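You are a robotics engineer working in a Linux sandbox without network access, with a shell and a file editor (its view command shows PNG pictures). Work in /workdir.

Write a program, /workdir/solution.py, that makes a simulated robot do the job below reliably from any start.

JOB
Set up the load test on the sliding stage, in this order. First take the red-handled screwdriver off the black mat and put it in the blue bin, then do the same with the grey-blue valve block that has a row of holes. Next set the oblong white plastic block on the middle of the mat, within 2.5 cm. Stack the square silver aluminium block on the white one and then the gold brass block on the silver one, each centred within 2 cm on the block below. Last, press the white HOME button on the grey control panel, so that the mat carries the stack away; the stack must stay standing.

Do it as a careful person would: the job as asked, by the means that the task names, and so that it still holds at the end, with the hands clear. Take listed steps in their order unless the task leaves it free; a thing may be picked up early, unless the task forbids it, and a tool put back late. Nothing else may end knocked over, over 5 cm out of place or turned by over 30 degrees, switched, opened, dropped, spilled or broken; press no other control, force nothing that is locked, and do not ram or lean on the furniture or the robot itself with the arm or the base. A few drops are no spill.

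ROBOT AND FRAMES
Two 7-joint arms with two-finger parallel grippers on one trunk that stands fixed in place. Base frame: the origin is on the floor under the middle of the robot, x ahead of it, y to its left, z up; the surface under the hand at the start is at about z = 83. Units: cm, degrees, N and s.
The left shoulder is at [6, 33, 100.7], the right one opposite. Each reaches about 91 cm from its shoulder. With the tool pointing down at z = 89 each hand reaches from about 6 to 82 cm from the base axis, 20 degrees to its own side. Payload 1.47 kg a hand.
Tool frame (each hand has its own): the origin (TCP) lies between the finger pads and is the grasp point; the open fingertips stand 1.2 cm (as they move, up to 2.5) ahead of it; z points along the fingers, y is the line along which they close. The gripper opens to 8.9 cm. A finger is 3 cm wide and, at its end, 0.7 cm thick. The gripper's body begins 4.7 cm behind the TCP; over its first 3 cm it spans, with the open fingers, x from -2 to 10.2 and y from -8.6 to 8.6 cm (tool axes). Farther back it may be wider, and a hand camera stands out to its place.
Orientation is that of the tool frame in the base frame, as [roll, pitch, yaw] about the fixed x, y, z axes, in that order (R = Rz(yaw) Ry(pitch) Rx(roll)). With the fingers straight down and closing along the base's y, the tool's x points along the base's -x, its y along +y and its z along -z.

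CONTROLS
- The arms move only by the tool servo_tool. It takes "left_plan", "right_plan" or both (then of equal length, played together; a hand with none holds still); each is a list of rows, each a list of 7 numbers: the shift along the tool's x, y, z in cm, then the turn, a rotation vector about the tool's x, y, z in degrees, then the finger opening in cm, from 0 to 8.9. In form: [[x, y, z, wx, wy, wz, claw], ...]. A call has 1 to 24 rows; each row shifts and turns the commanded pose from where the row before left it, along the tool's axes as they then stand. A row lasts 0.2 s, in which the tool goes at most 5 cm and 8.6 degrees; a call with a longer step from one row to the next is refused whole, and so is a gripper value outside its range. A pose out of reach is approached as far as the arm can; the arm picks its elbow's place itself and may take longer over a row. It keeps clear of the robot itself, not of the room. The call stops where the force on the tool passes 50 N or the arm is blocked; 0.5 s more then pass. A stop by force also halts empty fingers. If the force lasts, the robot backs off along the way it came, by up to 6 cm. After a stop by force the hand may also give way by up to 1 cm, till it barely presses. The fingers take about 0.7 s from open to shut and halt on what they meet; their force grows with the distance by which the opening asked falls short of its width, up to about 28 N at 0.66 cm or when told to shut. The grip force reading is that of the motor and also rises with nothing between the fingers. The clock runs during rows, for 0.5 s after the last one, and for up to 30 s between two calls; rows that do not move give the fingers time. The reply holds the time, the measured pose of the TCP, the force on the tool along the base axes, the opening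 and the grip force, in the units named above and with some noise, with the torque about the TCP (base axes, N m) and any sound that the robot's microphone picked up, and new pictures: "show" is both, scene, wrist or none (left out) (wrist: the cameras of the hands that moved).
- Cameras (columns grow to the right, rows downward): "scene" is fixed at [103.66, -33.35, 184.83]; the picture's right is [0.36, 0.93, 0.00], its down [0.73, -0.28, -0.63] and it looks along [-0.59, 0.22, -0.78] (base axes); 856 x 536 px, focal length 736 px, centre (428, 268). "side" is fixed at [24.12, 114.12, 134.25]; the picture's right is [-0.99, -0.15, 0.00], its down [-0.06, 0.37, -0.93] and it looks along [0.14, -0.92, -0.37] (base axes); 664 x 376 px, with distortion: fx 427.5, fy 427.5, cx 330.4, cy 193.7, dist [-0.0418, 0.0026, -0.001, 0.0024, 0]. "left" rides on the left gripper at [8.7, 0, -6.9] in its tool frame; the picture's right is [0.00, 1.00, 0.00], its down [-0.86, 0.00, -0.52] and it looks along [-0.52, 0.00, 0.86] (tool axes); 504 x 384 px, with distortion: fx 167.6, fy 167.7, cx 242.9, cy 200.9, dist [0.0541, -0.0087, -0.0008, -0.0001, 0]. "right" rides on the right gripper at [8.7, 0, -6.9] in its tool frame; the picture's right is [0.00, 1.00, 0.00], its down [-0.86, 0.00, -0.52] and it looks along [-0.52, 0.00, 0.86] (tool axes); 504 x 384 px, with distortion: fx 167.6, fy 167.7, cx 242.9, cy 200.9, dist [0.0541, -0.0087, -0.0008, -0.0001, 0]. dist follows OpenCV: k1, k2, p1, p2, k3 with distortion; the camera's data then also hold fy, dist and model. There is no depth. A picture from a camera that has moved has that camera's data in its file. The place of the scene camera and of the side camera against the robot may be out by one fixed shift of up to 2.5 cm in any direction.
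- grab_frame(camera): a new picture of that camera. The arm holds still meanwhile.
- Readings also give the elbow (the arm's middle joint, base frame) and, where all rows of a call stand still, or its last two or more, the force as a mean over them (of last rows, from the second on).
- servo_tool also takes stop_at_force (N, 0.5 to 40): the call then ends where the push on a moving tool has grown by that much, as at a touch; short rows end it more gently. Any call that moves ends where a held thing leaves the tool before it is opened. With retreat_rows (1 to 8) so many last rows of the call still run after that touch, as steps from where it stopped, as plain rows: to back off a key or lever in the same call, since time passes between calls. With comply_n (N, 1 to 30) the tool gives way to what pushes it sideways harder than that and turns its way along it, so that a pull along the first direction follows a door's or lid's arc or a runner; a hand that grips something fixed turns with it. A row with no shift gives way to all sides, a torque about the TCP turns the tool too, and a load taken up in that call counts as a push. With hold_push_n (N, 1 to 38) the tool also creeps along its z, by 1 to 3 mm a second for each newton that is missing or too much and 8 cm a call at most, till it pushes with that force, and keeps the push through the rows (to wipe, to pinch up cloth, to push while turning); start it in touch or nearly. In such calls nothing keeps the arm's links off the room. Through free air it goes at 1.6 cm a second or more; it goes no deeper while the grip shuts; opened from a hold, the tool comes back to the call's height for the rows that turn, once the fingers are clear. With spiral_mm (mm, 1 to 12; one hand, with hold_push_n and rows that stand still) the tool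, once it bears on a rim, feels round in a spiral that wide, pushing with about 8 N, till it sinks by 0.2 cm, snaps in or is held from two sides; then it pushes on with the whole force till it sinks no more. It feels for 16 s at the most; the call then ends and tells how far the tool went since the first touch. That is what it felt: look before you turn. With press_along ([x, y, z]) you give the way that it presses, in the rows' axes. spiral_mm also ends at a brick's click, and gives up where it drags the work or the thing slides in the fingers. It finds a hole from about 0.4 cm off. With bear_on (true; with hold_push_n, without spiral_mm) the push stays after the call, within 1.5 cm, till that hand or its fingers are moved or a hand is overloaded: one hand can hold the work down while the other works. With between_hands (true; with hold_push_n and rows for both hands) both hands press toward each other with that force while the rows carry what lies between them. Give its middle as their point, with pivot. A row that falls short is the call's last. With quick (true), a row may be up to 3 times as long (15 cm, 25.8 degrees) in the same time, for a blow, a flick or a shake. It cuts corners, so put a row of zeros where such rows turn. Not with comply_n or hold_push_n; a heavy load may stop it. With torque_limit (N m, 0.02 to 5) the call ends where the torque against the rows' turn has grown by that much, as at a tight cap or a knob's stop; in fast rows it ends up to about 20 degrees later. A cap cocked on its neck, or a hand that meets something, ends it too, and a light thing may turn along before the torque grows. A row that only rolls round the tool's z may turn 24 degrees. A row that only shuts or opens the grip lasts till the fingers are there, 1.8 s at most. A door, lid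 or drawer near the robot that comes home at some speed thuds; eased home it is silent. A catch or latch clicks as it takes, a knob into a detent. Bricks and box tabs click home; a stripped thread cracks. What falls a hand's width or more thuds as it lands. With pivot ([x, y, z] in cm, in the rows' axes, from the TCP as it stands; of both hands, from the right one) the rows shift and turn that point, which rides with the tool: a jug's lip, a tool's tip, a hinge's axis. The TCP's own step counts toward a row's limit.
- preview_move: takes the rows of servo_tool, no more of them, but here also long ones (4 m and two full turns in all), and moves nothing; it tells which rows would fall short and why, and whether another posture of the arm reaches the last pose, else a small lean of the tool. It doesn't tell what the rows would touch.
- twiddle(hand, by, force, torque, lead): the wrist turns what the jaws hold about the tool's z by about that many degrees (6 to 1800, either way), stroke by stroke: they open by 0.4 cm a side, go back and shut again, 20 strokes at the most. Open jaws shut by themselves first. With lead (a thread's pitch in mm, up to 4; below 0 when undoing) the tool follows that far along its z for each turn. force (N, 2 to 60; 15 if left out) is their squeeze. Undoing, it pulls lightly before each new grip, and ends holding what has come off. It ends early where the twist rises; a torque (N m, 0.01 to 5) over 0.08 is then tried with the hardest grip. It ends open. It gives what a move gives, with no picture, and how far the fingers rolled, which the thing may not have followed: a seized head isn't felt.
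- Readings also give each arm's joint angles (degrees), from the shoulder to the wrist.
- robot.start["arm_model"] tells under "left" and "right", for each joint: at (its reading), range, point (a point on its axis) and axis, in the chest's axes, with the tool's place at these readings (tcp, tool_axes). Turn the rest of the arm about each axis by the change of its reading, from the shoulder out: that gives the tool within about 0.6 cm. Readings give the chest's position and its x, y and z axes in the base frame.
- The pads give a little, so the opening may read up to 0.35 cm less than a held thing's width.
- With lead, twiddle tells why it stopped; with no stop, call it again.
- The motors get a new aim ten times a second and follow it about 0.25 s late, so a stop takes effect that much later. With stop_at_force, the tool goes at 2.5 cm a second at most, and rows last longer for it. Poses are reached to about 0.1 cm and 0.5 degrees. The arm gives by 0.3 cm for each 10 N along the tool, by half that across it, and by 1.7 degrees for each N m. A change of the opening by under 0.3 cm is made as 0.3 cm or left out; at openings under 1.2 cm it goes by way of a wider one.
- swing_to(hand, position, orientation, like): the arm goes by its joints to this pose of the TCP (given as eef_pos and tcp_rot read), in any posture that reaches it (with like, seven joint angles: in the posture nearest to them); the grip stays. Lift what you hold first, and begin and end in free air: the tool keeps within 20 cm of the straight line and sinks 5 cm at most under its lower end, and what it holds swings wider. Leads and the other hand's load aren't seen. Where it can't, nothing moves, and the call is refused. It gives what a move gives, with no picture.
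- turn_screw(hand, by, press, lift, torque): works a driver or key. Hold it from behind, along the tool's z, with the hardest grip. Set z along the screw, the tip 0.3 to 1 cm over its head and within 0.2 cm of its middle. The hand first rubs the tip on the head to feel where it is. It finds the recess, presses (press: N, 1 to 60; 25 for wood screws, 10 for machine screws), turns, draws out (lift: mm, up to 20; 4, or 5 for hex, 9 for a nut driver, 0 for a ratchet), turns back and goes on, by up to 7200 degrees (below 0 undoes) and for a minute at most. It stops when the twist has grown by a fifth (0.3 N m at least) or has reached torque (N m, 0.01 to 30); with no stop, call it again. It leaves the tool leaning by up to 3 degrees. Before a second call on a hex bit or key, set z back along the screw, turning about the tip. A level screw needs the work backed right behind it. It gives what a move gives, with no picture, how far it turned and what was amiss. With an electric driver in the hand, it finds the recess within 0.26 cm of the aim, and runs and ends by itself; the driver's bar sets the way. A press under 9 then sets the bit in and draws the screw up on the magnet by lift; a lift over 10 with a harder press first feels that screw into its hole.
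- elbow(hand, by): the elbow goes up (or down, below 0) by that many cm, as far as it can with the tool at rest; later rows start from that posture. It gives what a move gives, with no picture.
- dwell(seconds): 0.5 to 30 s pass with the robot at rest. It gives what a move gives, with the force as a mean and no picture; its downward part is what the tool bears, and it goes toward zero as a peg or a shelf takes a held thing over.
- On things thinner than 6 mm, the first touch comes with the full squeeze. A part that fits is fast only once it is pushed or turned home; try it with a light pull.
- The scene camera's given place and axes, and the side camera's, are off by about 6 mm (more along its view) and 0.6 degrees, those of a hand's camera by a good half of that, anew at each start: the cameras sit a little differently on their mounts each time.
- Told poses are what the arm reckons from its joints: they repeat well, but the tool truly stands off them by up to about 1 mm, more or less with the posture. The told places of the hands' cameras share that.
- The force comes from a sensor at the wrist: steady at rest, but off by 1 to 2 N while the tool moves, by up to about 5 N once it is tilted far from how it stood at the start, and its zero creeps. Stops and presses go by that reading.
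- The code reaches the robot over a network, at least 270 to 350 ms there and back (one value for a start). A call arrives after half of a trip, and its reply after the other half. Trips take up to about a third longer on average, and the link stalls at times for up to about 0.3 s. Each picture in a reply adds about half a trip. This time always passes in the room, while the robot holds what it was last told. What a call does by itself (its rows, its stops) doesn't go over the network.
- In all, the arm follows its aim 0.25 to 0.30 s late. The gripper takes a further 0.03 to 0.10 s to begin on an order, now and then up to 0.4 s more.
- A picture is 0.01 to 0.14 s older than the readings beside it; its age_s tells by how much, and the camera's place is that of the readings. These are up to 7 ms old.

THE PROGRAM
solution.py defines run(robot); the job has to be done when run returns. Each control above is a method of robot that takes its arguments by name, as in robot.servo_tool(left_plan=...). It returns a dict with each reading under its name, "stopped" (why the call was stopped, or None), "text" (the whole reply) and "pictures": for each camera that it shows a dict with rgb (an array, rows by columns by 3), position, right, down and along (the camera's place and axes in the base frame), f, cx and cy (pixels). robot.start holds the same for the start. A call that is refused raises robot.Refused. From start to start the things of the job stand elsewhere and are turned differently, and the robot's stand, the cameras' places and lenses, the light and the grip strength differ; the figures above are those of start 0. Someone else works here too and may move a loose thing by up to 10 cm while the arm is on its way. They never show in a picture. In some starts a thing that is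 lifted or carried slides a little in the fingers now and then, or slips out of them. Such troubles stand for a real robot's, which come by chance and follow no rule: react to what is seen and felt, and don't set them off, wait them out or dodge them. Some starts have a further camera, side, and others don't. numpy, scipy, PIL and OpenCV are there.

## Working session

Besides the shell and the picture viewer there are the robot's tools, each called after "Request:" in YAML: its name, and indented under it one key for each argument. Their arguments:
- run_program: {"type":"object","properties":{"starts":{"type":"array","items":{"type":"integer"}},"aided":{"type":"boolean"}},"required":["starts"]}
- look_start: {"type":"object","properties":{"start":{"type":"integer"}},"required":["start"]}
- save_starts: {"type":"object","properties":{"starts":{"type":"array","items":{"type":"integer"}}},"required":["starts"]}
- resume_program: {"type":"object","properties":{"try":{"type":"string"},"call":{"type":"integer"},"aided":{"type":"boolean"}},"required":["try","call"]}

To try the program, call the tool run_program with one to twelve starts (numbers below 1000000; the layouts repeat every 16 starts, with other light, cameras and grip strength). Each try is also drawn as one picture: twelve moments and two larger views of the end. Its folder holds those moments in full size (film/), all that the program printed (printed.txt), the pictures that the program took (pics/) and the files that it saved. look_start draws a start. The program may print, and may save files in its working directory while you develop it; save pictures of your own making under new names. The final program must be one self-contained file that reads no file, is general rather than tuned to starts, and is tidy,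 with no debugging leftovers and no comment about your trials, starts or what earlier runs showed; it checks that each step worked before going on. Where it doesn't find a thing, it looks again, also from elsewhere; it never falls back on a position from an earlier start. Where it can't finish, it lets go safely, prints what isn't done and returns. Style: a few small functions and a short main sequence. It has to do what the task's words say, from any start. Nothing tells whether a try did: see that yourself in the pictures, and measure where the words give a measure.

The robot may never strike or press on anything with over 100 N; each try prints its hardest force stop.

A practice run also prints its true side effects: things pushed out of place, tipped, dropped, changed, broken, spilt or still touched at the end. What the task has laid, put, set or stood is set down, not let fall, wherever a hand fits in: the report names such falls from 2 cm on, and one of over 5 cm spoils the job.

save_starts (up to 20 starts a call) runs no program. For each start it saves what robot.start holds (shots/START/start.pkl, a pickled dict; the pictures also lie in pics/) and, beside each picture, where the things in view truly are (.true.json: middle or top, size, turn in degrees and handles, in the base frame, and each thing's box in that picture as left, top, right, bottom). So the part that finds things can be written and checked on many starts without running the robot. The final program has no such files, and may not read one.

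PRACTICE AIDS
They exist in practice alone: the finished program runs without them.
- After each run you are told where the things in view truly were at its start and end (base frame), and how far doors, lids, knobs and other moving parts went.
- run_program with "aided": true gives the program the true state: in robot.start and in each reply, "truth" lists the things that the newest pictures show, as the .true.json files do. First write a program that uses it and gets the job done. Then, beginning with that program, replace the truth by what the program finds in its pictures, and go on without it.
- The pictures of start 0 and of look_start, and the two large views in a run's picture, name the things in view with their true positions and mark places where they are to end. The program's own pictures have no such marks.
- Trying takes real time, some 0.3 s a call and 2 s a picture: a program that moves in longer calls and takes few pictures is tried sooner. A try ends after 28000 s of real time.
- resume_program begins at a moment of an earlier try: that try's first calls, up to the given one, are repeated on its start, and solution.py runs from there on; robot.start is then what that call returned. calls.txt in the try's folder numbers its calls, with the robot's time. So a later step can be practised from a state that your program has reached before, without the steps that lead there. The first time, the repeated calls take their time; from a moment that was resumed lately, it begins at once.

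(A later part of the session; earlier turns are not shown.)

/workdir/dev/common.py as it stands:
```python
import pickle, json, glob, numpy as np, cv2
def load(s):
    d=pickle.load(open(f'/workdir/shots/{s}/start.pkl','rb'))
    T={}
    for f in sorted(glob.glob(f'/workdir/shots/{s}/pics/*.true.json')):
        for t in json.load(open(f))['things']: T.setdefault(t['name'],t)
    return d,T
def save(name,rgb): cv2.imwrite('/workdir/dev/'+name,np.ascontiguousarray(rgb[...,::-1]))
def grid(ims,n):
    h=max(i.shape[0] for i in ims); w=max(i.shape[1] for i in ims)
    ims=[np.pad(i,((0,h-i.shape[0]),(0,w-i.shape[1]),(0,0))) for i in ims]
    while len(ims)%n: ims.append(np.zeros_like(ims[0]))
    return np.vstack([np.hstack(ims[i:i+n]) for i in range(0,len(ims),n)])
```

```bash
cd /workdir/dev; python3 -c "
from common import *
for s in list(range(16,32))+[35,51,67,83]:
    d,T=load(s); d0,T0=load(s%16)
    same=[n for n in T if n in T0 and (T[n].get('centre',T[n].get('top'))!=T0[n].get('centre',T0[n].get('top')) or T[n].get('yaw')!=T0[n].get('yaw'))]
    p=d['pictures']
    print(s,list(p),d['left_eef_pos'],d['right_eef_pos'],p['scene']['position'],p['scene']['f'],p['scene']['rgb'].shape,p['left']['f'],p['left']['cx'],p['left']['rgb'].shape,'diff',same)
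for s in range(16):
    d,T=load(s); m=np.array(T['black mat']['top'])
    print(s,[(n[:6],np.round(np.array(T[n]['centre'])-m,1)[:2].tolist(),T[n]['yaw']) for n in ['nylon test block','aluminium test block','brass test block','parts bin','hex key holder'] if n in T])
save('z.png',grid([load(s)[0]['pictures'][c]['rgb'] for s in [19,35,51,67,83,18] for c in ['right','left']],4))
"
```

```text
16 ['scene', 'right', 'left', 'side'] [32.7, 21.53, 125.31] [36.01, -15.28, 119.67] [121.47  35.1  174.81] 680.9 (536, 856, 3) 167.6 242.9 (384, 504, 3) diff []
17 ['scene', 'right', 'left', 'side'] [33.22, 20.75, 117.5] [38.66, -6.09, 118.23] [101.84  34.07 191.87] 606.7 (536, 856, 3) 167.6 242.9 (384, 504, 3) diff ['nylon test block']
18 ['scene', 'right', 'left', 'side'] [38.65, 25.5, 115.37] [38.06, -9.27, 122.15] [112.51  -6.17 189.86] 645.5 (536, 856, 3) 167.6 242.9 (384, 504, 3) diff []
19 ['scene', 'right', 'left', 'side'] [33.25, 20.69, 122.02] [37.05, -12.64, 125.05] [-14.2   56.09 187.14] 518.1 (536, 856, 3) 167.6 242.9 (384, 504, 3) diff []
20 ['scene', 'right', 'left', 'side'] [34.68, 18.13, 121.16] [37.28, -11.96, 122.51] [146.32  -4.2  199.28] 736.3 (536, 856, 3) 167.6 242.9 (384, 504, 3) diff []
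21 ['scene', 'right', 'left', 'side'] [34.3, 18.98, 123.86] [37.68, -10.69, 117.71] [ 72.88 -82.49 156.59] 676.2 (536, 856, 3) 167.6 242.9 (384, 504, 3) diff []
22 ['scene', 'right', 'left', 'side'] [33.43, 20.3, 122.21] [37.82, -10.16, 122.69] [ 99.77  52.86 181.7 ] 619.1 (536, 856, 3) 167.6 242.9 (384, 504, 3) diff []
23 ['scene', 'right', 'left', 'side'] [36.86, 13.15, 119.71] [35.0, -17.55, 123.14] [ 55.7  -79.65 160.01] 703.9 (536, 856, 3) 167.6 242.9 (384, 504, 3) diff ['aluminium test block']
24 ['scene', 'right', 'left', 'side'] [36.36, 59.08, 117.96] [35.69, -16.17, 124.73] [ 94.22  51.24 186.33] 600.0 (536, 856, 3) 167.6 242.9 (384, 504, 3) diff ['brass test block']
25 ['scene', 'right', 'left', 'side'] [32.43, 63.12, 118.68] [31.01, -8.02, 124.93] [ 82.64 -42.05 187.91] 671.8 (536, 856, 3) 167.6 242.9 (384, 504, 3) diff []
26 ['scene', 'right', 'left', 'side'] [35.33, 16.93, 116.03] [36.2, -15.04, 125.37] [ 82.56 -70.51 169.72] 666.4 (536, 856, 3) 167.6 242.9 (384, 504, 3) diff []
27 ['scene', 'right', 'left', 'side'] [34.32, 18.82, 124.55] [37.86, -9.88, 118.06] [111.39 -10.42 186.94] 636.8 (536, 856, 3) 167.6 242.9 (384, 504, 3) diff ['brass test block']
28 ['scene', 'right', 'left', 'side'] [47.01, 64.33, 115.55] [35.19, -17.15, 118.36] [107.16  44.67 187.99] 633.3 (536, 856, 3) 167.6 242.9 (384, 504, 3) diff []
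29 ['scene', 'right', 'left', 'side'] [33.83, 19.74, 118.16] [30.66, -9.49, 125.9] [109.4    1.98 184.12] 690.8 (536, 856, 3) 167.6 242.9 (384, 504, 3) diff ['brass test block']
30 ['scene', 'right', 'left', 'side'] [39.67, 23.85, 116.3] [38.35, -7.91, 116.07] [111.   -36.27 169.76] 736.3 (536, 856, 3) 167.6 242.9 (384, 504, 3) diff []
31 ['scene', 'right', 'left', 'side'] [31.92, 22.54, 124.49] [37.45, -11.39, 116.91] [102.01 -35.97 179.52] 736.3 (536, 856, 3) 167.6 242.9 (384, 504, 3) diff []
35 ['scene', 'right', 'left', 'side'] [34.89, 17.84, 124.74] [37.56, -11.02, 115.55] [113.04  22.76 184.04] 656.6 (536, 856, 3) 167.6 242.9 (384, 504, 3) diff []
51 ['scene', 'right', 'left', 'side'] [31.6, 63.82, 115.37] [36.62, -13.95, 117.43] [101.56  57.36 182.32] 630.7 (536, 856, 3) 167.6 242.9 (384, 504, 3) diff []
67 ['scene', 'right', 'left', 'side'] [34.15, 19.2, 115.54] [36.99, -12.95, 119.4] [103.91  -8.37 190.51] 736.3 (536, 856, 3) 167.6 242.9 (384, 504, 3) diff []
83 ['scene', 'right', 'left', 'side'] [34.86, 17.75, 115.39] [38.36, -8.0, 116.64] [148.78  31.12 195.87] 736.3 (536, 856, 3) 167.6 242.9 (384, 504, 3) diff []
0 [('nylon ', [-11.9, -22.2], -61.0), ('alumin', [-29.6, -6.1], 56.0), ('brass ', [-24.5, -21.1], 115.0), ('parts ', [-35.5, 29.7], 14.0), ('hex ke', [-6.1, -35.8], -88.0)]
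1 [('nylon ', [-19.6, -18.9], 169.0), ('alumin', [-40.2, -22.2], -89.0), ('brass ', [-36.4, -10.7], -35.0), ('parts ', [-32.1, 24.3], 105.0), ('hex ke', [-6.1, -35.8], -88.0)]
2 [('nylon ', [-22.7, -21.2], 101.0), ('alumin', [-16.1, -1.7], -158.0), ('brass ', [-8.7, -18.4], 61.0), ('parts ', [-20.0, 26.1], 121.0)]
3 [('nylon ', [-21.8, -38.2], 46.0), ('alumin', [-8.9, 1.3], -86.0), ('brass ', [-30.5, -33.9], 35.0), ('parts ', [-30.8, 24.2], 63.0)]
4 [('nylon ', [-41.6, -38.6], -87.0), ('alumin', [-33.0, -28.3], -23.0), ('brass ', [-35.2, -18.6], -68.0), ('parts ', [-21.1, 23.5], -20.0)]
5 [('nylon ', [-34.1, -25.6], 143.0), ('alumin', [-30.5, -6.0], -7.0), ('brass ', [-17.0, -18.1], 89.0), ('parts ', [-15.9, 17.9], 1.0), ('hex ke', [-6.1, -35.8], -88.0)]
6 [('nylon ', [-36.6, -31.6], 59.0), ('alumin', [-33.3, -18.8], -59.0), ('brass ', [-20.7, -30.2], 156.0), ('parts ', [-23.5, 20.3], 9.0), ('hex ke', [-6.1, -35.8], -88.0)]
7 [('nylon ', [-22.4, -47.9], -56.0), ('alumin', [-14.8, -13.4], -160.0), ('brass ', [-34.1, -33.5], -121.0), ('parts ', [-21.2, 15.2], -84.0)]
8 [('nylon ', [-39.6, -41.6], 50.0), ('alumin', [-15.5, -21.0], -59.0), ('brass ', [-28.4, -43.8], -121.0), ('parts ', [-19.7, 1.6], -108.0)]
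9 [('nylon ', [-41.3, -38.7], 67.0), ('alumin', [-20.9, -29.5], 86.0), ('brass ', [-11.6, -20.6], -20.0), ('parts ', [-19.6, 8.0], 172.0)]
10 [('nylon ', [-37.6, -18.7], -161.0), ('alumin', [-37.8, -8.1], -73.0), ('brass ', [-15.0, -20.7], -67.0), ('parts ', [-34.1, 12.6], -152.0)]
11 [('nylon ', [-17.8, -45.0], -26.0), ('alumin', [-27.3, -18.4], -61.0), ('brass ', [-13.4, -22.9], 81.0), ('parts ', [-31.9, 26.0], -77.0)]
12 [('nylon ', [-17.5, -49.8], 12.0), ('alumin', [-22.7, -30.0], -146.0), ('brass ', [-26.4, -9.1], 76.0), ('parts ', [-18.4, 21.1], -136.0)]
13 [('nylon ', [-33.6, -46.4], -90.0), ('alumin', [-26.8, -28.6], 64.0), ('brass ', [1.3, -21.6], -72.0), ('parts ', [-34.5, 16.0], -37.0)]
14 [('nylon ', [-20.7, -41.0], 2.0), ('alumin', [-33.5, -5.2], -124.0), ('brass ', [-10.8, -25.0], -127.0), ('parts ', [-35.0, 18.3], -178.0), ('hex ke', [-6.1, -35.8], -88.0)]
15 [('nylon ', [-32.9, -25.2], -64.0), ('alumin', [-16.3, -13.9], 108.0), ('brass ', [-22.6, -26.8], 34.0), ('parts ', [-33.7, 17.9], 24.0), ('hex ke', [-6.1, -35.8], -88.0)]
```

View /workdir/dev/z.png

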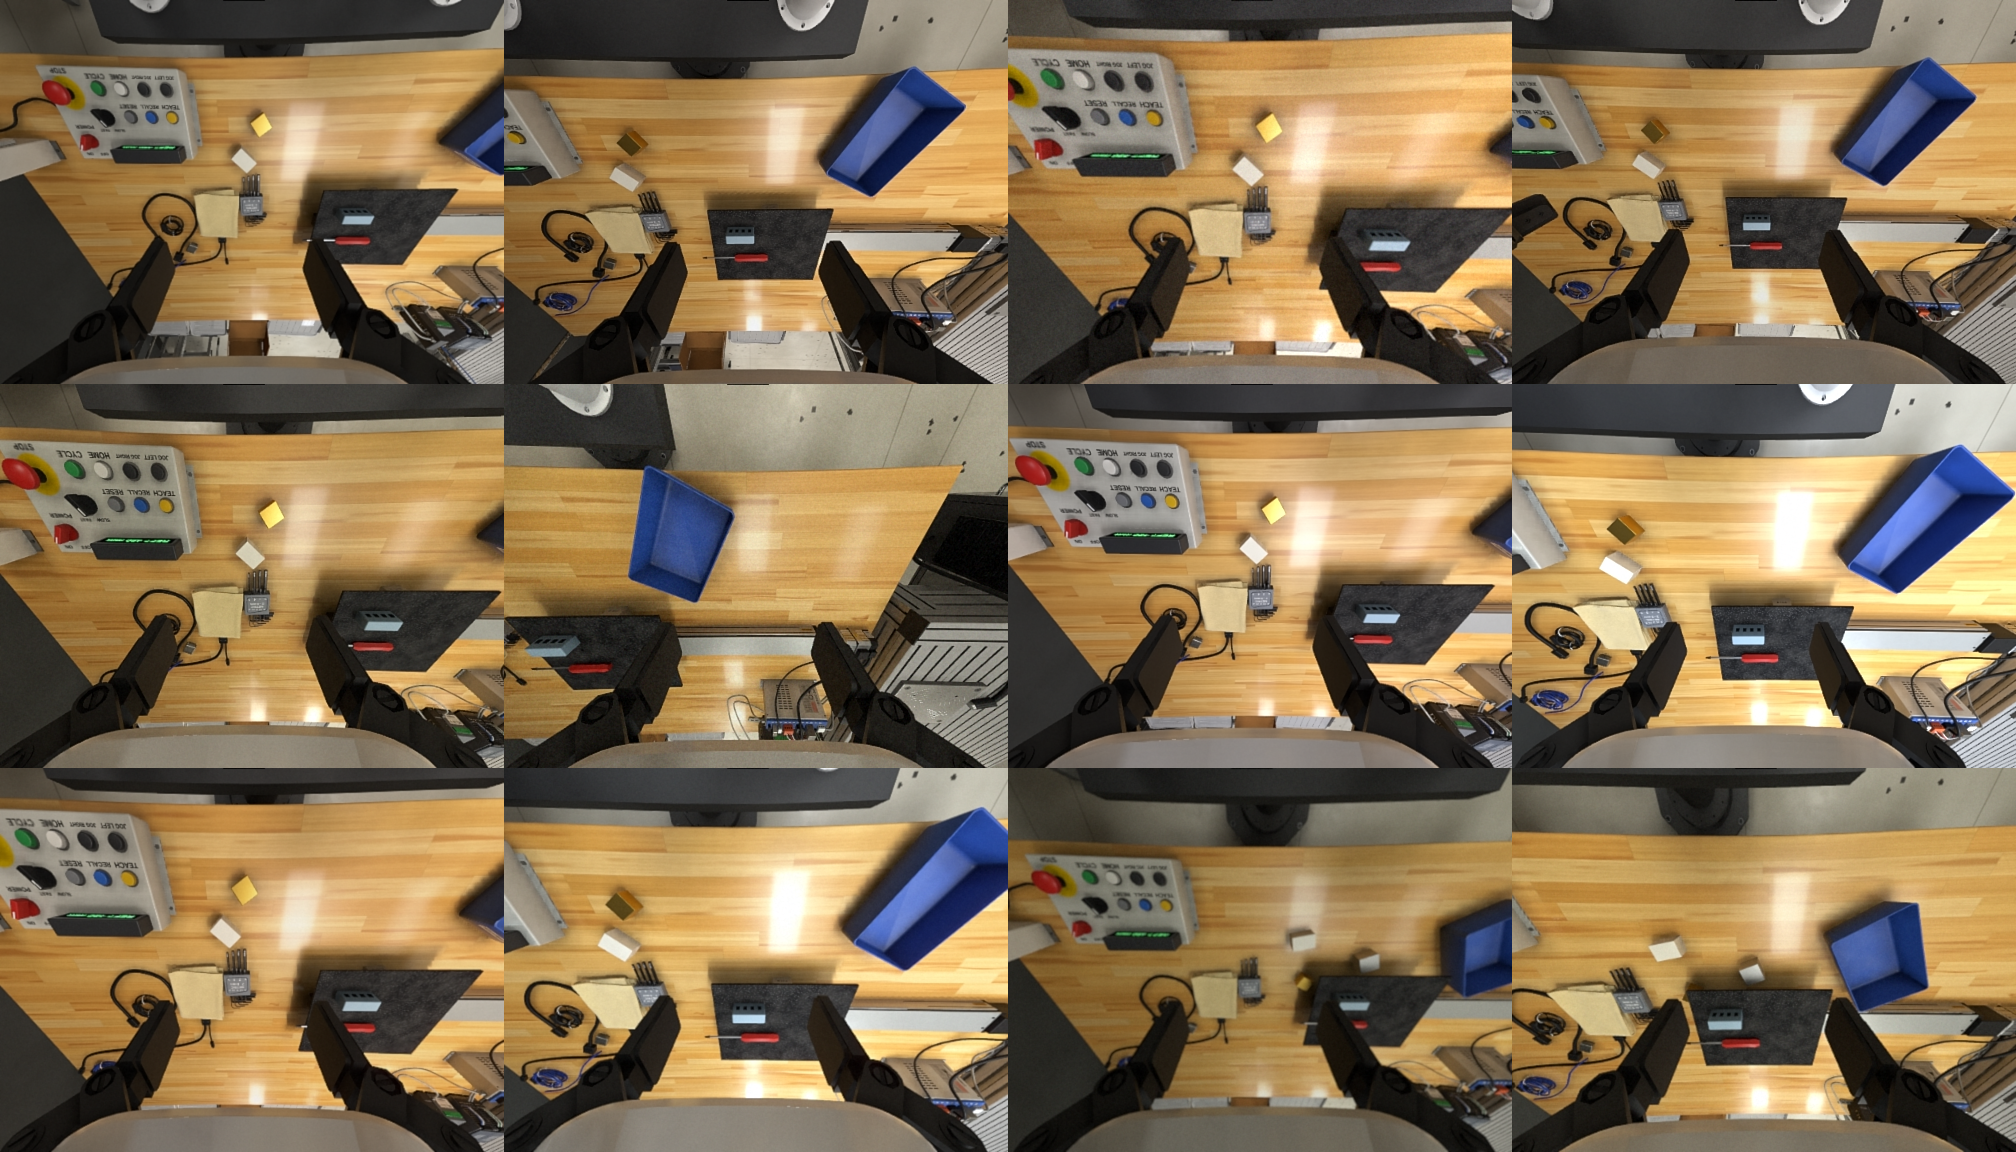

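```bash
cd /workdir; cat > dev/explore_lib.py <<'E'
import pickle, time
import numpy as np
from scipy.spatial.transform import Rotation as Rot

def down(yaw=0, pitch=0):
    return Rot.from_euler('z', yaw, degrees=True) * Rot.from_euler('y', 180 - pitch, degrees=True)

class Rig:
    def __init__(s, robot):
        s.robot = robot; s.last = robot.start; s.grip = {'left': 8.9, 'right': 8.9}; s.log = []
    def pose(s, h):
        return np.array(s.last[h + '_eef_pos']), Rot.from_euler('xyz', s.last[h + '_tcp_rot'], degrees=True)
    def rows(s, h, way, step=4.5, turn=8):
        p, r = s.pose(h); rows = []
        for q, t in way:
            q = np.array(q, float); w = (r.inv() * t).as_rotvec(degrees=True)
            n = int(max(1, np.ceil(np.linalg.norm(q - p) / step), np.ceil(np.linalg.norm(w) / turn)))
            for i in range(n):
                rows.append([*r.inv().apply((q - p) / n), *(w / n), s.grip[h]])
                r = r * Rot.from_rotvec(w / n, degrees=True)
            p = q
        return [[float(v) for v in row] for row in rows]
    def go(s, h, way, show='none', step=4.5, **kw):
        rows = s.rows(h, way, step)
        for i in range(0, len(rows), 24):
            s.last = s.robot.servo_tool(**{h + '_plan': rows[i:i + 24]}, show=show if i + 24 >= len(rows) else 'none', **kw)
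            if s.last['stopped']: print('STOP', s.last['stopped']); break
        s.log.append(s.last)
        return s.last
    def grab(s, c):
        r = s.robot.grab_frame(camera=c); s.log.append(r); return r
    def dump(s):
        pickle.dump([dict(s.robot.start)] + [dict(x) for x in s.log], open('log.pkl', 'wb'))
E
cat dev/explore_lib.py > solution.py; cat >> solution.py <<'E'

def run(robot):
    g = Rig(robot)
    print([a for a in dir(robot) if not a.startswith('_')])
    r = robot.preview_move(left_plan=g.rows('left', [((52,-28,86), down())], 100, 180)); print(r)
    r = robot.preview_move(left_plan=g.rows('left', [((50,20,100), down()),((50,20,100), down(170))], 100, 180)); print(r)
    r = robot.preview_move(left_plan=g.rows('left', [((50,20,100), down()),((50,20,100), down(-170))], 100, 180)); print(r)
    r = g.go('right', [((35,-35,118), down())], 'wrist'); print(r['text'], r.keys())
    for yaw, grip in [(0,8.9),(0,5),(0,0),(90,8.9),(90,0)]:
        g.grip['left'] = grip
        r = g.go('left', [((50,10,112), down(yaw))]*5, 'both'); print(r['text'])
        r = g.grab('side')
    print(r['text'], r.keys())
    g.grip['left'] = 8.9
    g.go('left', [((35,20,112), down(0))], 'wrist')
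    g.go('left', [((35,20,100), down(0))], 'wrist')
    g.go('left', [((38,25,98), down(0,25))], 'wrist')
    r = g.go('left', [((42,25,92), down(0,45))], 'both'); print(r['text'])
    r = g.go('left', [((44,25,88), down(0,65))], 'both'); print(r['text'])
    g.grab('side')
    g.dump()
E
```

```text
(no output)
```

Request:
run_program:
  starts: [3]
  aided: true

```text
start 3: the program ran to its end; ended at 33 s after 20 calls; force stops 1, the hardest at 50 N; side effects: none; picture: runs/003_start3/film.png
truly, at the start (base frame, cm): screwdriver middle [66.5, 16.2, 92.6], turned -90.0 degrees; parts bin middle [33.7, 50.4, 86.7], turned 63.0 degrees; valve block middle [56.5, 18.2, 93.5], turned -90.0 degrees; nylon test block middle [42.7, -12.0, 85.0], turned 46.0 degrees; black mat top [64.5, 26.2, 91.5], turned -90.0 degrees; aluminium test block middle [55.6, 27.5, 85.0], turned -86.0 degrees; brass test block middle [34.0, -7.7, 84.7], turned 35.0 degrees; home button middle [27.0, -37.0, 89.6], slid to -0.0 (shut 0.0, open 0.4); teach button middle [32.0, -28.0, 89.6], slid to -0.0 (shut 0.0, open 0.4); jog left button middle [27.0, -28.0, 89.6], slid to -0.0 (shut 0.0, open 0.4); recall button middle [32.0, -32.5, 89.6], slid to -0.0 (shut 0.0, open 0.4); jog right button middle [27.0, -32.5, 89.6], slid to -0.0 (shut 0.0, open 0.4)
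truly, at the end (base frame, cm): screwdriver middle [66.5, 16.2, 92.6], turned -90.0 degrees; parts bin middle [33.7, 50.4, 86.7], turned 63.0 degrees; valve block middle [56.5, 18.2, 93.5], turned -90.0 degrees; nylon test block middle [42.7, -12.0, 85.0], turned 46.0 degrees; black mat top [64.5, 26.2, 91.5], turned -90.0 degrees; aluminium test block middle [55.6, 27.5, 85.0], turned -86.0 degrees; brass test block middle [34.0, -7.7, 84.7], turned 35.0 degrees; home button middle [27.0, -37.0, 89.6], slid to -0.0 (shut 0.0, open 0.4); stage carriage middle [64.8, 26.2, 89.5], slid to 48.0 (shut 0.0, open 49.0); reset button middle [32.0, -37.0, 89.6], slid to -0.0 (shut 0.0, open 0.4); recall button middle [32.0, -32.5, 89.6], slid to -0.0 (shut 0.0, open 0.4); speed selector middle [32.2, -42.2, 90.1], turned to 0.0 degrees (shut 0.0, open 60.0); teach button middle [32.0, -28.0, 89.6], slid to -0.0 (shut 0.0, open 0.4); jog right button middle [27.0, -32.5, 89.6], slid to -0.0 (shut 0.0, open 0.4); cycle button middle [27.0, -41.5, 89.6], slid to -0.0 (shut 0.0, open 0.4); jog left button middle [27.0, -28.0, 89.6], slid to -0.0 (shut 0.0, open 0.4)
truly, parts that move: home button slides from 0 (shut) to 4 (open) mm: -0 at the start, -0 to -0 on the way, -0 at the end; teach button slides from 0 (shut) to 4 (open) mm: -0 at the start, -0 to -0 on the way, -0 at the end; jog left button slides from 0 (shut) to 4 (open) mm: -0 at the start, -0 to -0 on the way, -0 at the end; recall button slides from 0 (shut) to 4 (open) mm: -0 at the start, -0 to -0 on the way, -0 at the end; jog right button slides from 0 (shut) to 4 (open) mm: -0 at the start, -0 to -0 on the way, -0 at the end; reset button slides from 0 (shut) to 4 (open) mm: -0 at the start, -0 to -0 on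 the way, -0 at the end; speed selector turns from 0 (shut) to 60 (open) degrees: 0 at the start, 0 to 0 on the way, 0 at the end; cycle button slides from 0 (shut) to 4 (open) mm: -0 at the start, -0 to -0 on the way, -0 at the end
.0]
left_elbow: [11.81, 27.19, 129.29]
right_eef_pos: [34.95, -34.99, 118.03]
right_tcp_rot: [-180.0, 0.2, -180.0]
right_wrist_force: [-0.1, 0.2, 0.0]
right_mean force: [-0.07, 0.15, 0.09]
right_moment: [-0.03, -0.02, 0.0]
right_finger_gap: 8.88
right_finger_force: 0.1
right_joint angles: [32.6, -35.2, -21.3, 109.8, -12.5, 103.0, -168.0]
right_elbow: [-3.81, -41.6, 127.48]
left joints allow a turn about the tool's z of: [110.0, -280.0]
chest position: [-0.01, 0.01, 100.7]
chest axes: [[1.0, 0.0, 0.0], [0.0, 1.0, 0.0], [0.0, 0.0, 1.0]]
taken dict_keys(['stopped', 'text', 'taken', 'truth', 'pictures'])
time_s: 30.2
left_eef_pos: [41.99, 24.99, 92.04]
left_tcp_rot: [-179.7, 44.8, -179.8]
left_wrist_force: [-0.4, -0.2, 0.2]
left_moment: [0.01, -0.02, 0.02]
left_finger_gap: 8.88
left_finger_force: 0.1
left_joint angles: [62.1, -56.3, -53.3, 168.6, -99.7, 45.0, -96.2]
left_elbow: [-0.89, 55.01, 119.49]
right_eef_pos: [34.95, -34.98, 118.02]
right_tcp_rot: [-180.0, 0.2, -179.9]
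right_wrist_force: [0.2, -0.1, 0.1]
right_moment: [0.02, 0.02, 0.0]
right_finger_gap: 8.88
right_finger_force: 0.0
right_joint angles: [32.6, -35.2, -21.3, 109.8, -12.5, 103.0, -168.0]
right_elbow: [-3.81, -41.6, 127.48]
left joints allow a turn about the tool's z of: [80.0, -280.0]
chest position: [-0.01, 0.01, 100.7]
chest axes: [[1.0, 0.0, 0.0], [0.0, 1.0, 0.0], [0.0, 0.0, 1.0]]
STOP stopped in row 3 (left hand): the force on the tool passed its limit at 50 N (the readings are from after the stop); the commanded pose is now the measured one
time_s: 32.2
left_eef_pos: [43.99, 25.04, 88.55]
left_tcp_rot: [178.9, 62.0, 178.7]
left_wrist_force: [-0.6, -0.1, 2.7]
left_moment: [0.02, 0.27, 0.01]
left_finger_gap: 8.88
left_finger_force: 0.1
left_joint angles: [71.2, -48.8, -68.7, 171.9, -144.2, 51.8, -62.9]
left_elbow: [3.91, 54.31, 121.39]
right_eef_pos: [34.94, -35.02, 118.03]
right_tcp_rot: [-180.0, 0.2, -180.0]
right_wrist_force: [0.2, 0.0, -0.2]
right_moment: [0.0, 0.02, 0.01]
right_finger_gap: 8.88
right_finger_force: 0.0
right_joint angles: [32.6, -35.2, -21.3, 109.8, -12.5, 103.0, -168.0]
right_elbow: [-3.81, -41.6, 127.48]
left joints allow a turn about the tool's z of: [210.0, -300.0]
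chest position: [-0.01, 0.0, 100.7]
chest axes: [[1.0, 0.0, 0.0], [0.0, 1.0, 0.0001], [0.0, -0.0001, 1.0]]
stops so far: 1, the hardest at 50 N
stopped in row 3 (left hand): the force on the tool passed its limit at 50 N (the readings are from after the stop); the commanded pose is now the measured one
```

```bash
cd /workdir; ls runs/003_start3 runs/003_start3/pics; head -c 3500 runs/003_start3/printed.txt; cat runs/003_start3/calls.txt
```

```text
runs/003_start3:
calls.txt
film
film.png
log.pkl
pics
printed.txt
solution.py

runs/003_start3/pics:
000_left.json
000_left.png
000_right.json
000_right.png
000_scene.json
000_scene.png
000_side.json
000_side.png
004_right.json
004_right.png
005_left.json
005_left.png
005_scene.json
005_scene.png
006_side.json
006_side.png
007_left.json
007_left.png
007_scene.json
007_scene.png
008_side.json
008_side.png
009_left.json
009_left.png
009_scene.json
009_scene.png
010_side.json
010_side.png
011_left.json
011_left.png
011_scene.json
011_scene.png
012_side.json
012_side.png
013_left.json
013_left.png
013_scene.json
013_scene.png
014_side.json
014_side.png
015_left.json
015_left.png
016_left.json
016_left.png
018_left.json
018_left.png
019_left.json
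019_left.png
019_scene.json
019_scene.png
020_left.json
020_left.png
020_scene.json
020_scene.png
021_side.json
021_side.png
['Refused', 'start']
{'stopped': None, 'text': 'left hand would fall short: row 1 (row 1: joint 1 at its end (1 is at the shoulder); short by 24.4 cm and 0.0 degrees; no clear posture reaches the last pose from here; it does with the tool turned by [-30.0, 0.0, 0.0] degrees about the base axes)', 'left hand would fall short': 'row 1 (row 1: joint 1 at its end (1 is at the shoulder); short by 24.4 cm and 0.0 degrees; no clear posture reaches the last pose from here; it does with the tool turned by [-30.0, 0.0, 0.0] degrees about the base axes)', 'truth': [{'name': 'screwdriver', 'centre': [66.5, 16.2, 92.6], 'size': [20.0, 2.5, 2.2], 'yaw': -90.0, 'tilt': 0, 'foot_top_z': [91.5, 93.7]}, {'name': 'parts bin', 'centre': [33.7, 50.4, 86.7], 'size': [15.0, 22.0, 7.5], 'yaw': 63.0, 'tilt': 0, 'foot_top_z': [83.0, 90.5]}, {'name': 'valve block', 'centre': [56.5, 18.2, 93.5], 'size': [7.6, 2.8, 4.0], 'yaw': -90.0, 'tilt': 0, 'foot_top_z': [91.5, 95.5]}, {'name': 'nylon test block', 'centre': [42.7, -12.0, 85.0], 'size': [6.0, 4.0, 4.0], 'yaw': 46.0, 'tilt': 0, 'foot_top_z': [83.0, 87.0]}, {'name': 'black mat', 'top': [64.5, 26.2, 91.5], 'size': [30.0, 26.0], 'yaw': -90.0}, {'name': 'aluminium test block', 'centre': [55.6, 27.5, 85.0], 'size': [5.0, 5.0, 4.0], 'yaw': -86.0, 'tilt': 0, 'foot_top_z': [83.0, 87.0]}, {'name': 'brass test block', 'centre': [34.0, -7.7, 84.7], 'size': [4.0, 4.0, 3.5], 'yaw': 35.0, 'tilt': 0, 'foot_top_z': [83.0, 86.5]}, {'name': 'home button', 'centre': [27.0, -37.0, 89.6], 'handles': [[27.0, -37.0, 90.0]], 'moves': 'slides', 'axis': [0.0, 0.0, -1.0], 'now': -0.0, 'shut_open': [0.0, 0.4]}, {'name': 'teach button', 'centre': [32.0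, -28.0, 89.6], 'handles': [[32.0, -28.0, 90.0]], 'moves': 'slides', 'axis': [0.0, 0.0, -1.0], 'now': -0.0, 'shut_open': [0.0, 0.4]}, {'name': 'jog left button', 'centre': [27.0, -28.0, 89.6], 'handles': [[27.0, -28.0, 90.0]], 'moves': 'slides', 'axis': [0.0, 0.0, -1.0], 'now': -0.0, 'shut_open': [0.0, 0.4]}, {'name': 'recall button', 'centre': [32.0, -32.5, 89.6], 'handles': [[32.0, -32.5, 90.0]], 'moves': 'slides', 'axis': [0.0, 0.0, -1.0], 'now': -0.0, 'shut_open': [0.0, 0.4]}, {'name': 'jog right button', 'centre': [27.0, -32.5, 89.6], 'handles': [[27.0, -32.5, 90.0]], 'moves': 'slides', 'axis': [0.0, 0.0, -1.0], 'now': -0.0, 'shut_open': [0.0, 0.4]}], 'pictures': {}}
{'stopped': None, 'text': 'every row is in reach', 'every row is in reach': '', 'truth': [{'name': 'screwdriver', 'centre': [66.5, 16.2, 92.6], 'size': [20.0, 2.5, 2.2], 'yaw': -90.0, 'tilt': 0, 'foot_top_z': [91.5, 93.7]}, {'name': 'parts bin', 'centre': [33.7, 50.4, 86.7], 'size': [15.0, 22.0, 7.5], 'yaw': 63.0, 'tilt': 0, 'foot_top_z': [83.0, 90.5]}, {'name': 'valve block', 'centre': [56.5, 18.2, 93.5], 'size': [7.6, 2.8, 4.0], 'yaw': -90.0, 'tilt': 0, 'foot_top_z': [91.5, 95.5]}, {'name': 'nylon test block', 'centre': [42.7, -12.0, 85.0], 'size': [6.0, 4.0, 4.0], 'yaw': 46.0, 'tilt': 0, 'foot_top_z': [83.0, 87.0]}, {'name': 'black mat', 'top': [64.5, 26.2, 91.5], 'size': [30.0, 26.0], 'yaw': -90.0}, {'name': 'aluminium test block', 'centre': [55.6, 27.5, 85.0], 'size': [5.0, 5.0, 4.0], 'yaw': -86.0, 'tilt': 0, 'foot_top_z': [83.0, 87.0]}, {'name': 'brass test block', 'centre': [34.0, -7.7, 84.7], 'size': [4.0, 4.0, 3.5], 'yaw': 35.0, 'tilt': 0, 'foot_top_z': [83.0, 86.5]}, {'name': 'home button', 'centre': [27.0, -37.0, 89.6], 'handles': [[27.0, -37.0, 90.0]], 'moves': 'slides', 'axis': [0.0, 0.0, -1.0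], 'now': -0.0, 'shu1 0.2 s preview_move
2 0.6 s preview_move
3 1.0 s preview_move
4 3.3 s servo_tool
5 6.2 s servo_tool
6 7.0 s grab_frame
7 9.4 s servo_tool
8 10.2 s grab_frame
9 12.9 s servo_tool
10 13.6 s grab_frame
11 17.9 s servo_tool
12 18.6 s grab_frame
13 20.7 s servo_tool
14 21.4 s grab_frame
15 24.9 s servo_tool
16 26.6 s servo_tool
17 28.5 s servo_tool
18 30.2 s servo_tool
19 32.2 s servo_tool
20 32.9 s grab_frame
```

View /workdir/runs/003_start3/film.png

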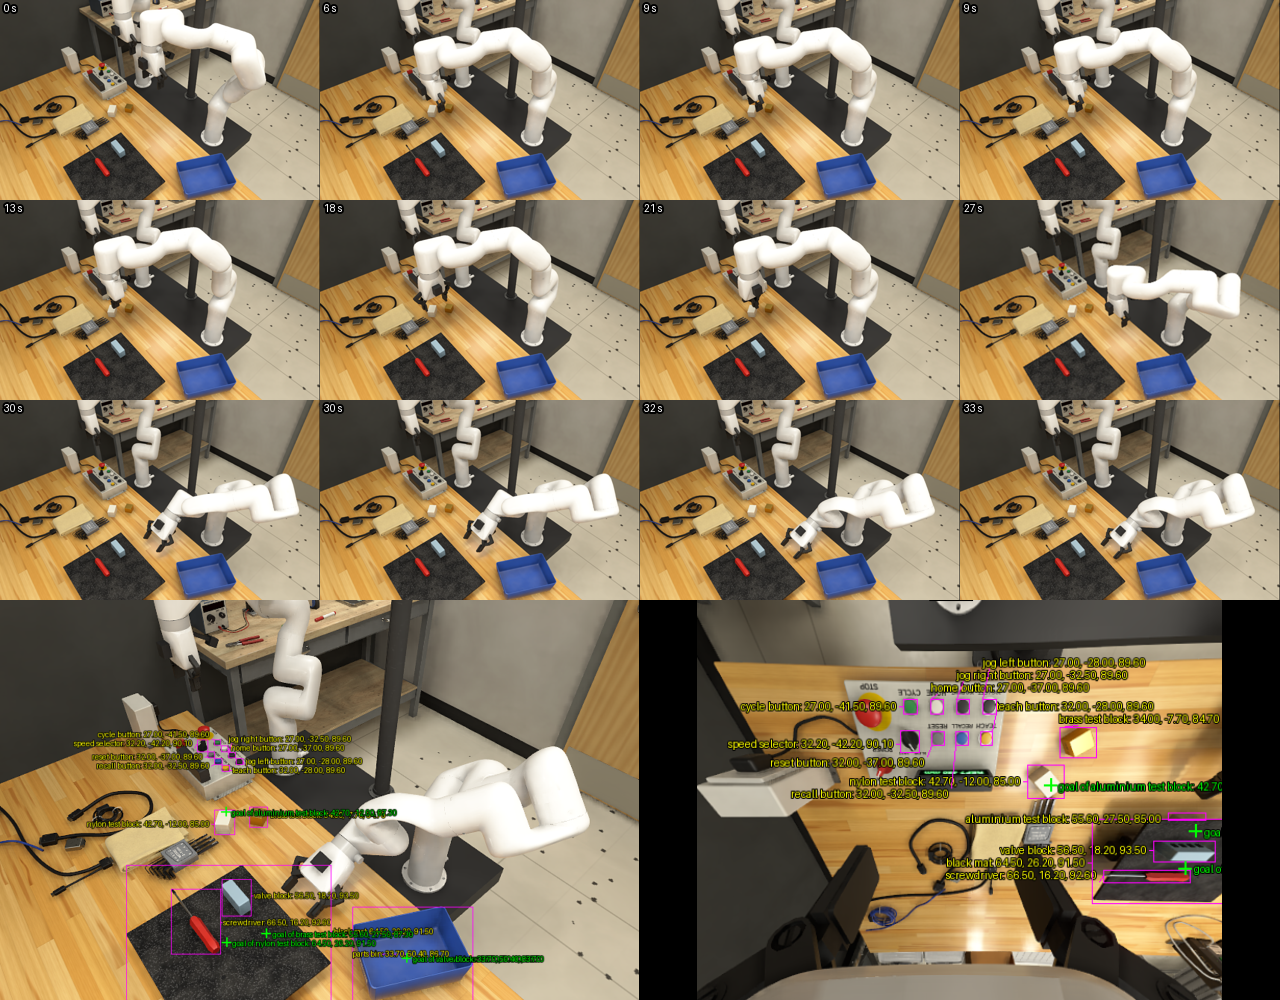

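```bash
cd /workdir/dev; cat > geo.py <<'E'
import pickle,numpy as np,cv2
from common import *
from scipy.spatial.transform import Rotation as Rot
def project(p,P):
    d=np.asarray(P,float)-p['position']
    z=d@p['along']; x=d@p['right']/z; y=d@p['down']/z
    if 'dist' in p:
        k1,k2,p1,p2,k3=p['dist']; r2=x*x+y*y; g=1+k1*r2+k2*r2**2+k3*r2**3
        x,y=x*g+2*p1*x*y+p2*(r2+2*x*x), y*g+p1*(r2+2*y*y)+2*p2*x*y
    return np.stack([p['cx']+p['f']*x,p['cy']+p.get('fy',p['f'])*y],-1)
def planeview(p,o,u,v,ur,vr,k=25):
    U,V=np.meshgrid(np.arange(ur[0],ur[1],1/k),np.arange(vr[0],vr[1],1/k))
    m=project(p,o+U[...,None]*u+V[...,None]*v).astype(np.float32)
    im=cv2.remap(p['rgb'],m[...,0],m[...,1],cv2.INTER_CUBIC)
    im=(255*(im/255.)**0.6).astype(np.uint8)
    for a in range(ur[0],ur[1],2):
        cv2.line(im,(int((a-ur[0])*k),0),(int((a-ur[0])*k),im.shape[0]),(0,255,0) if a else (255,0,0),1); cv2.putText(im,str(a),(int((a-ur[0])*k)+2,12),0,.45,(255,0,0))
    for a in range(vr[0],vr[1],2):
        cv2.line(im,(0,int((a-vr[0])*k)),(im.shape[1],int((a-vr[0])*k)),(0,255,0) if a else (255,0,0),1); cv2.putText(im,str(a),(2,int((a-vr[0])*k)-2),0,.45,(255,0,0))
    return im
E
python3 -c "
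from geo import *
L=pickle.load(open('../runs/003_start3/log.pkl','rb'))
for i,r in enumerate(L): print(i,list(r['pictures']),r.get('left_eef_pos'),r.get('left_tcp_rot'),r.get('left_finger_gap'),r.get('left_joint angles'))
save('z.png',grid([L[i]['pictures']['left']['rgb'] for i in [2,4,6,12,13,14,15,16]],4))
print(L[0]['pictures']['side']['position'])
"
```

```text
0 ['scene', 'right', 'left', 'side'] [34.94, 17.66, 121.21] [180.0, 0.0, 180.0] 8.88 [73.7, -27.1, -29.2, 97.0, -13.4, 106.6, -136.7]
1 ['right'] [34.94, 17.67, 121.2] [180.0, 0.0, 180.0] 8.88 [73.6, -27.1, -29.2, 97.0, -13.4, 106.6, -136.7]
2 ['scene', 'left'] [50.0, 10.04, 112.01] [180.0, 0.0, 180.0] 8.88 [69.9, 6.6, -46.0, 86.1, 4.8, 89.3, -156.0]
3 ['side'] None None None None
4 ['scene', 'left'] [50.0, 10.05, 112.01] [180.0, 0.0, 180.0] 4.99 [69.9, 6.6, -46.0, 86.1, 4.8, 89.3, -156.0]
5 ['side'] None None None None
6 ['scene', 'left'] [49.97, 9.96, 112.0] [180.0, 0.0, 180.0] 0.0 [69.9, 6.6, -46.0, 86.1, 4.8, 89.3, -155.9]
7 ['side'] None None None None
8 ['scene', 'left'] [49.95, 9.92, 111.98] [-180.0, 0.0, -90.1] 8.88 [76.0, 7.6, -53.0, 86.0, 6.1, 89.5, -66.9]
9 ['side'] None None None None
10 ['scene', 'left'] [50.02, 10.01, 111.98] [-180.0, 0.0, -90.1] 0.0 [75.9, 7.7, -53.0, 85.9, 6.1, 89.5, -67.0]
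11 ['side'] None None None None
12 ['left'] [35.01, 19.95, 112.03] [-179.7, 0.2, -179.9] 8.88 [85.8, -43.7, -37.4, 118.0, -25.1, 98.0, -126.9]
13 ['left'] [34.9, 20.05, 99.96] [179.9, -0.4, -179.7] 8.88 [84.0, -48.2, -44.7, 138.0, -31.8, 82.2, -124.2]
14 ['left'] [38.0, 25.0, 98.02] [179.8, 25.1, 179.9] 8.88 [68.1, -63.8, -39.3, 157.4, -56.8, 68.1, -120.5]
15 ['scene', 'left'] [41.99, 24.99, 92.04] [-179.7, 44.8, -179.8] 8.88 [62.1, -56.3, -53.3, 168.6, -99.7, 45.0, -96.2]
16 ['scene', 'left'] [43.99, 25.04, 88.55] [178.9, 62.0, 178.7] 8.88 [71.2, -48.8, -68.7, 171.9, -144.2, 51.8, -62.9]
17 ['side'] None None None None
[ 23.15 -87.95 146.44]
```

View /workdir/dev/z.png

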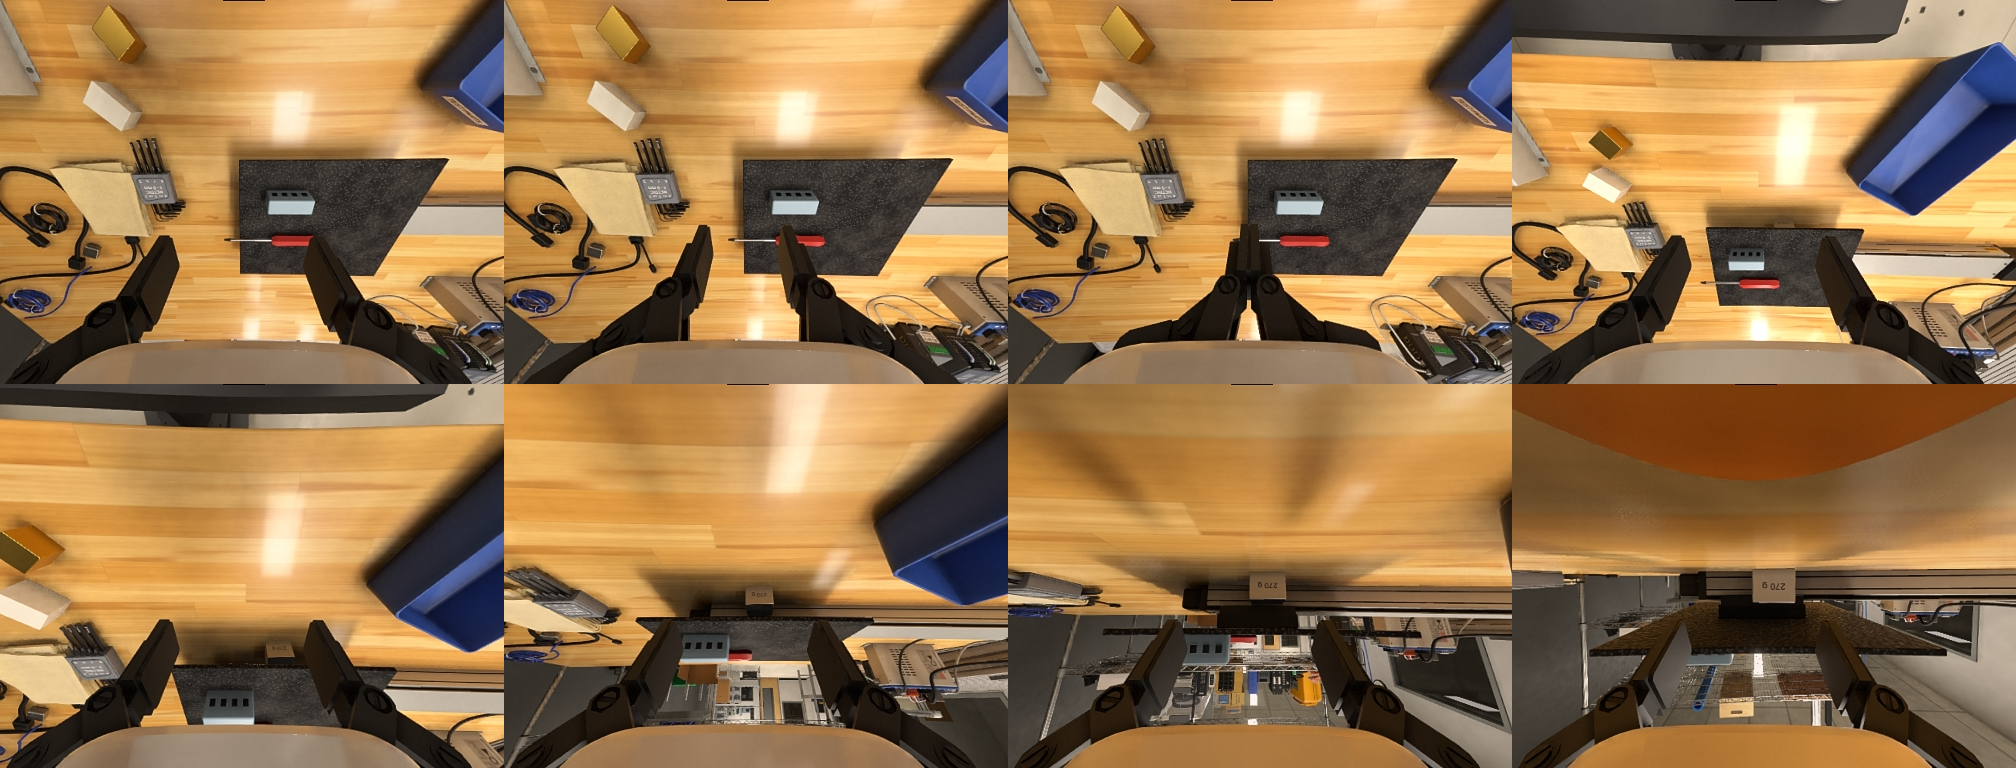

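```bash
cd /workdir/dev; python3 -c "
from geo import *
L=pickle.load(open('../runs/003_start3/log.pkl','rb'))
ims=[]
for i,j,c,ax in [(2,3,'side',0),(6,7,'side',0),(8,9,'side',1),(10,11,'side',1)]:
    r=L[i]; R=Rot.from_euler('xyz',r['left_tcp_rot'],degrees=True).as_matrix()
    ims.append(planeview(L[j]['pictures'][c],np.array(r['left_eef_pos']),R[:,ax],R[:,2],(-12,14),(-32,6),18))
for i,j,c,ax in [(2,2,'scene',1),(4,4,'scene',1),(8,8,'scene',0),(2,2,'scene',0)]:
    r=L[i]; R=Rot.from_euler('xyz',r['left_tcp_rot'],degrees=True).as_matrix()
    ims.append(planeview(L[j]['pictures'][c],np.array(r['left_eef_pos']),R[:,ax],R[:,2],(-12,14),(-32,6),18))
save('z.png',grid(ims,4))
"
```

```text
(no output)
```

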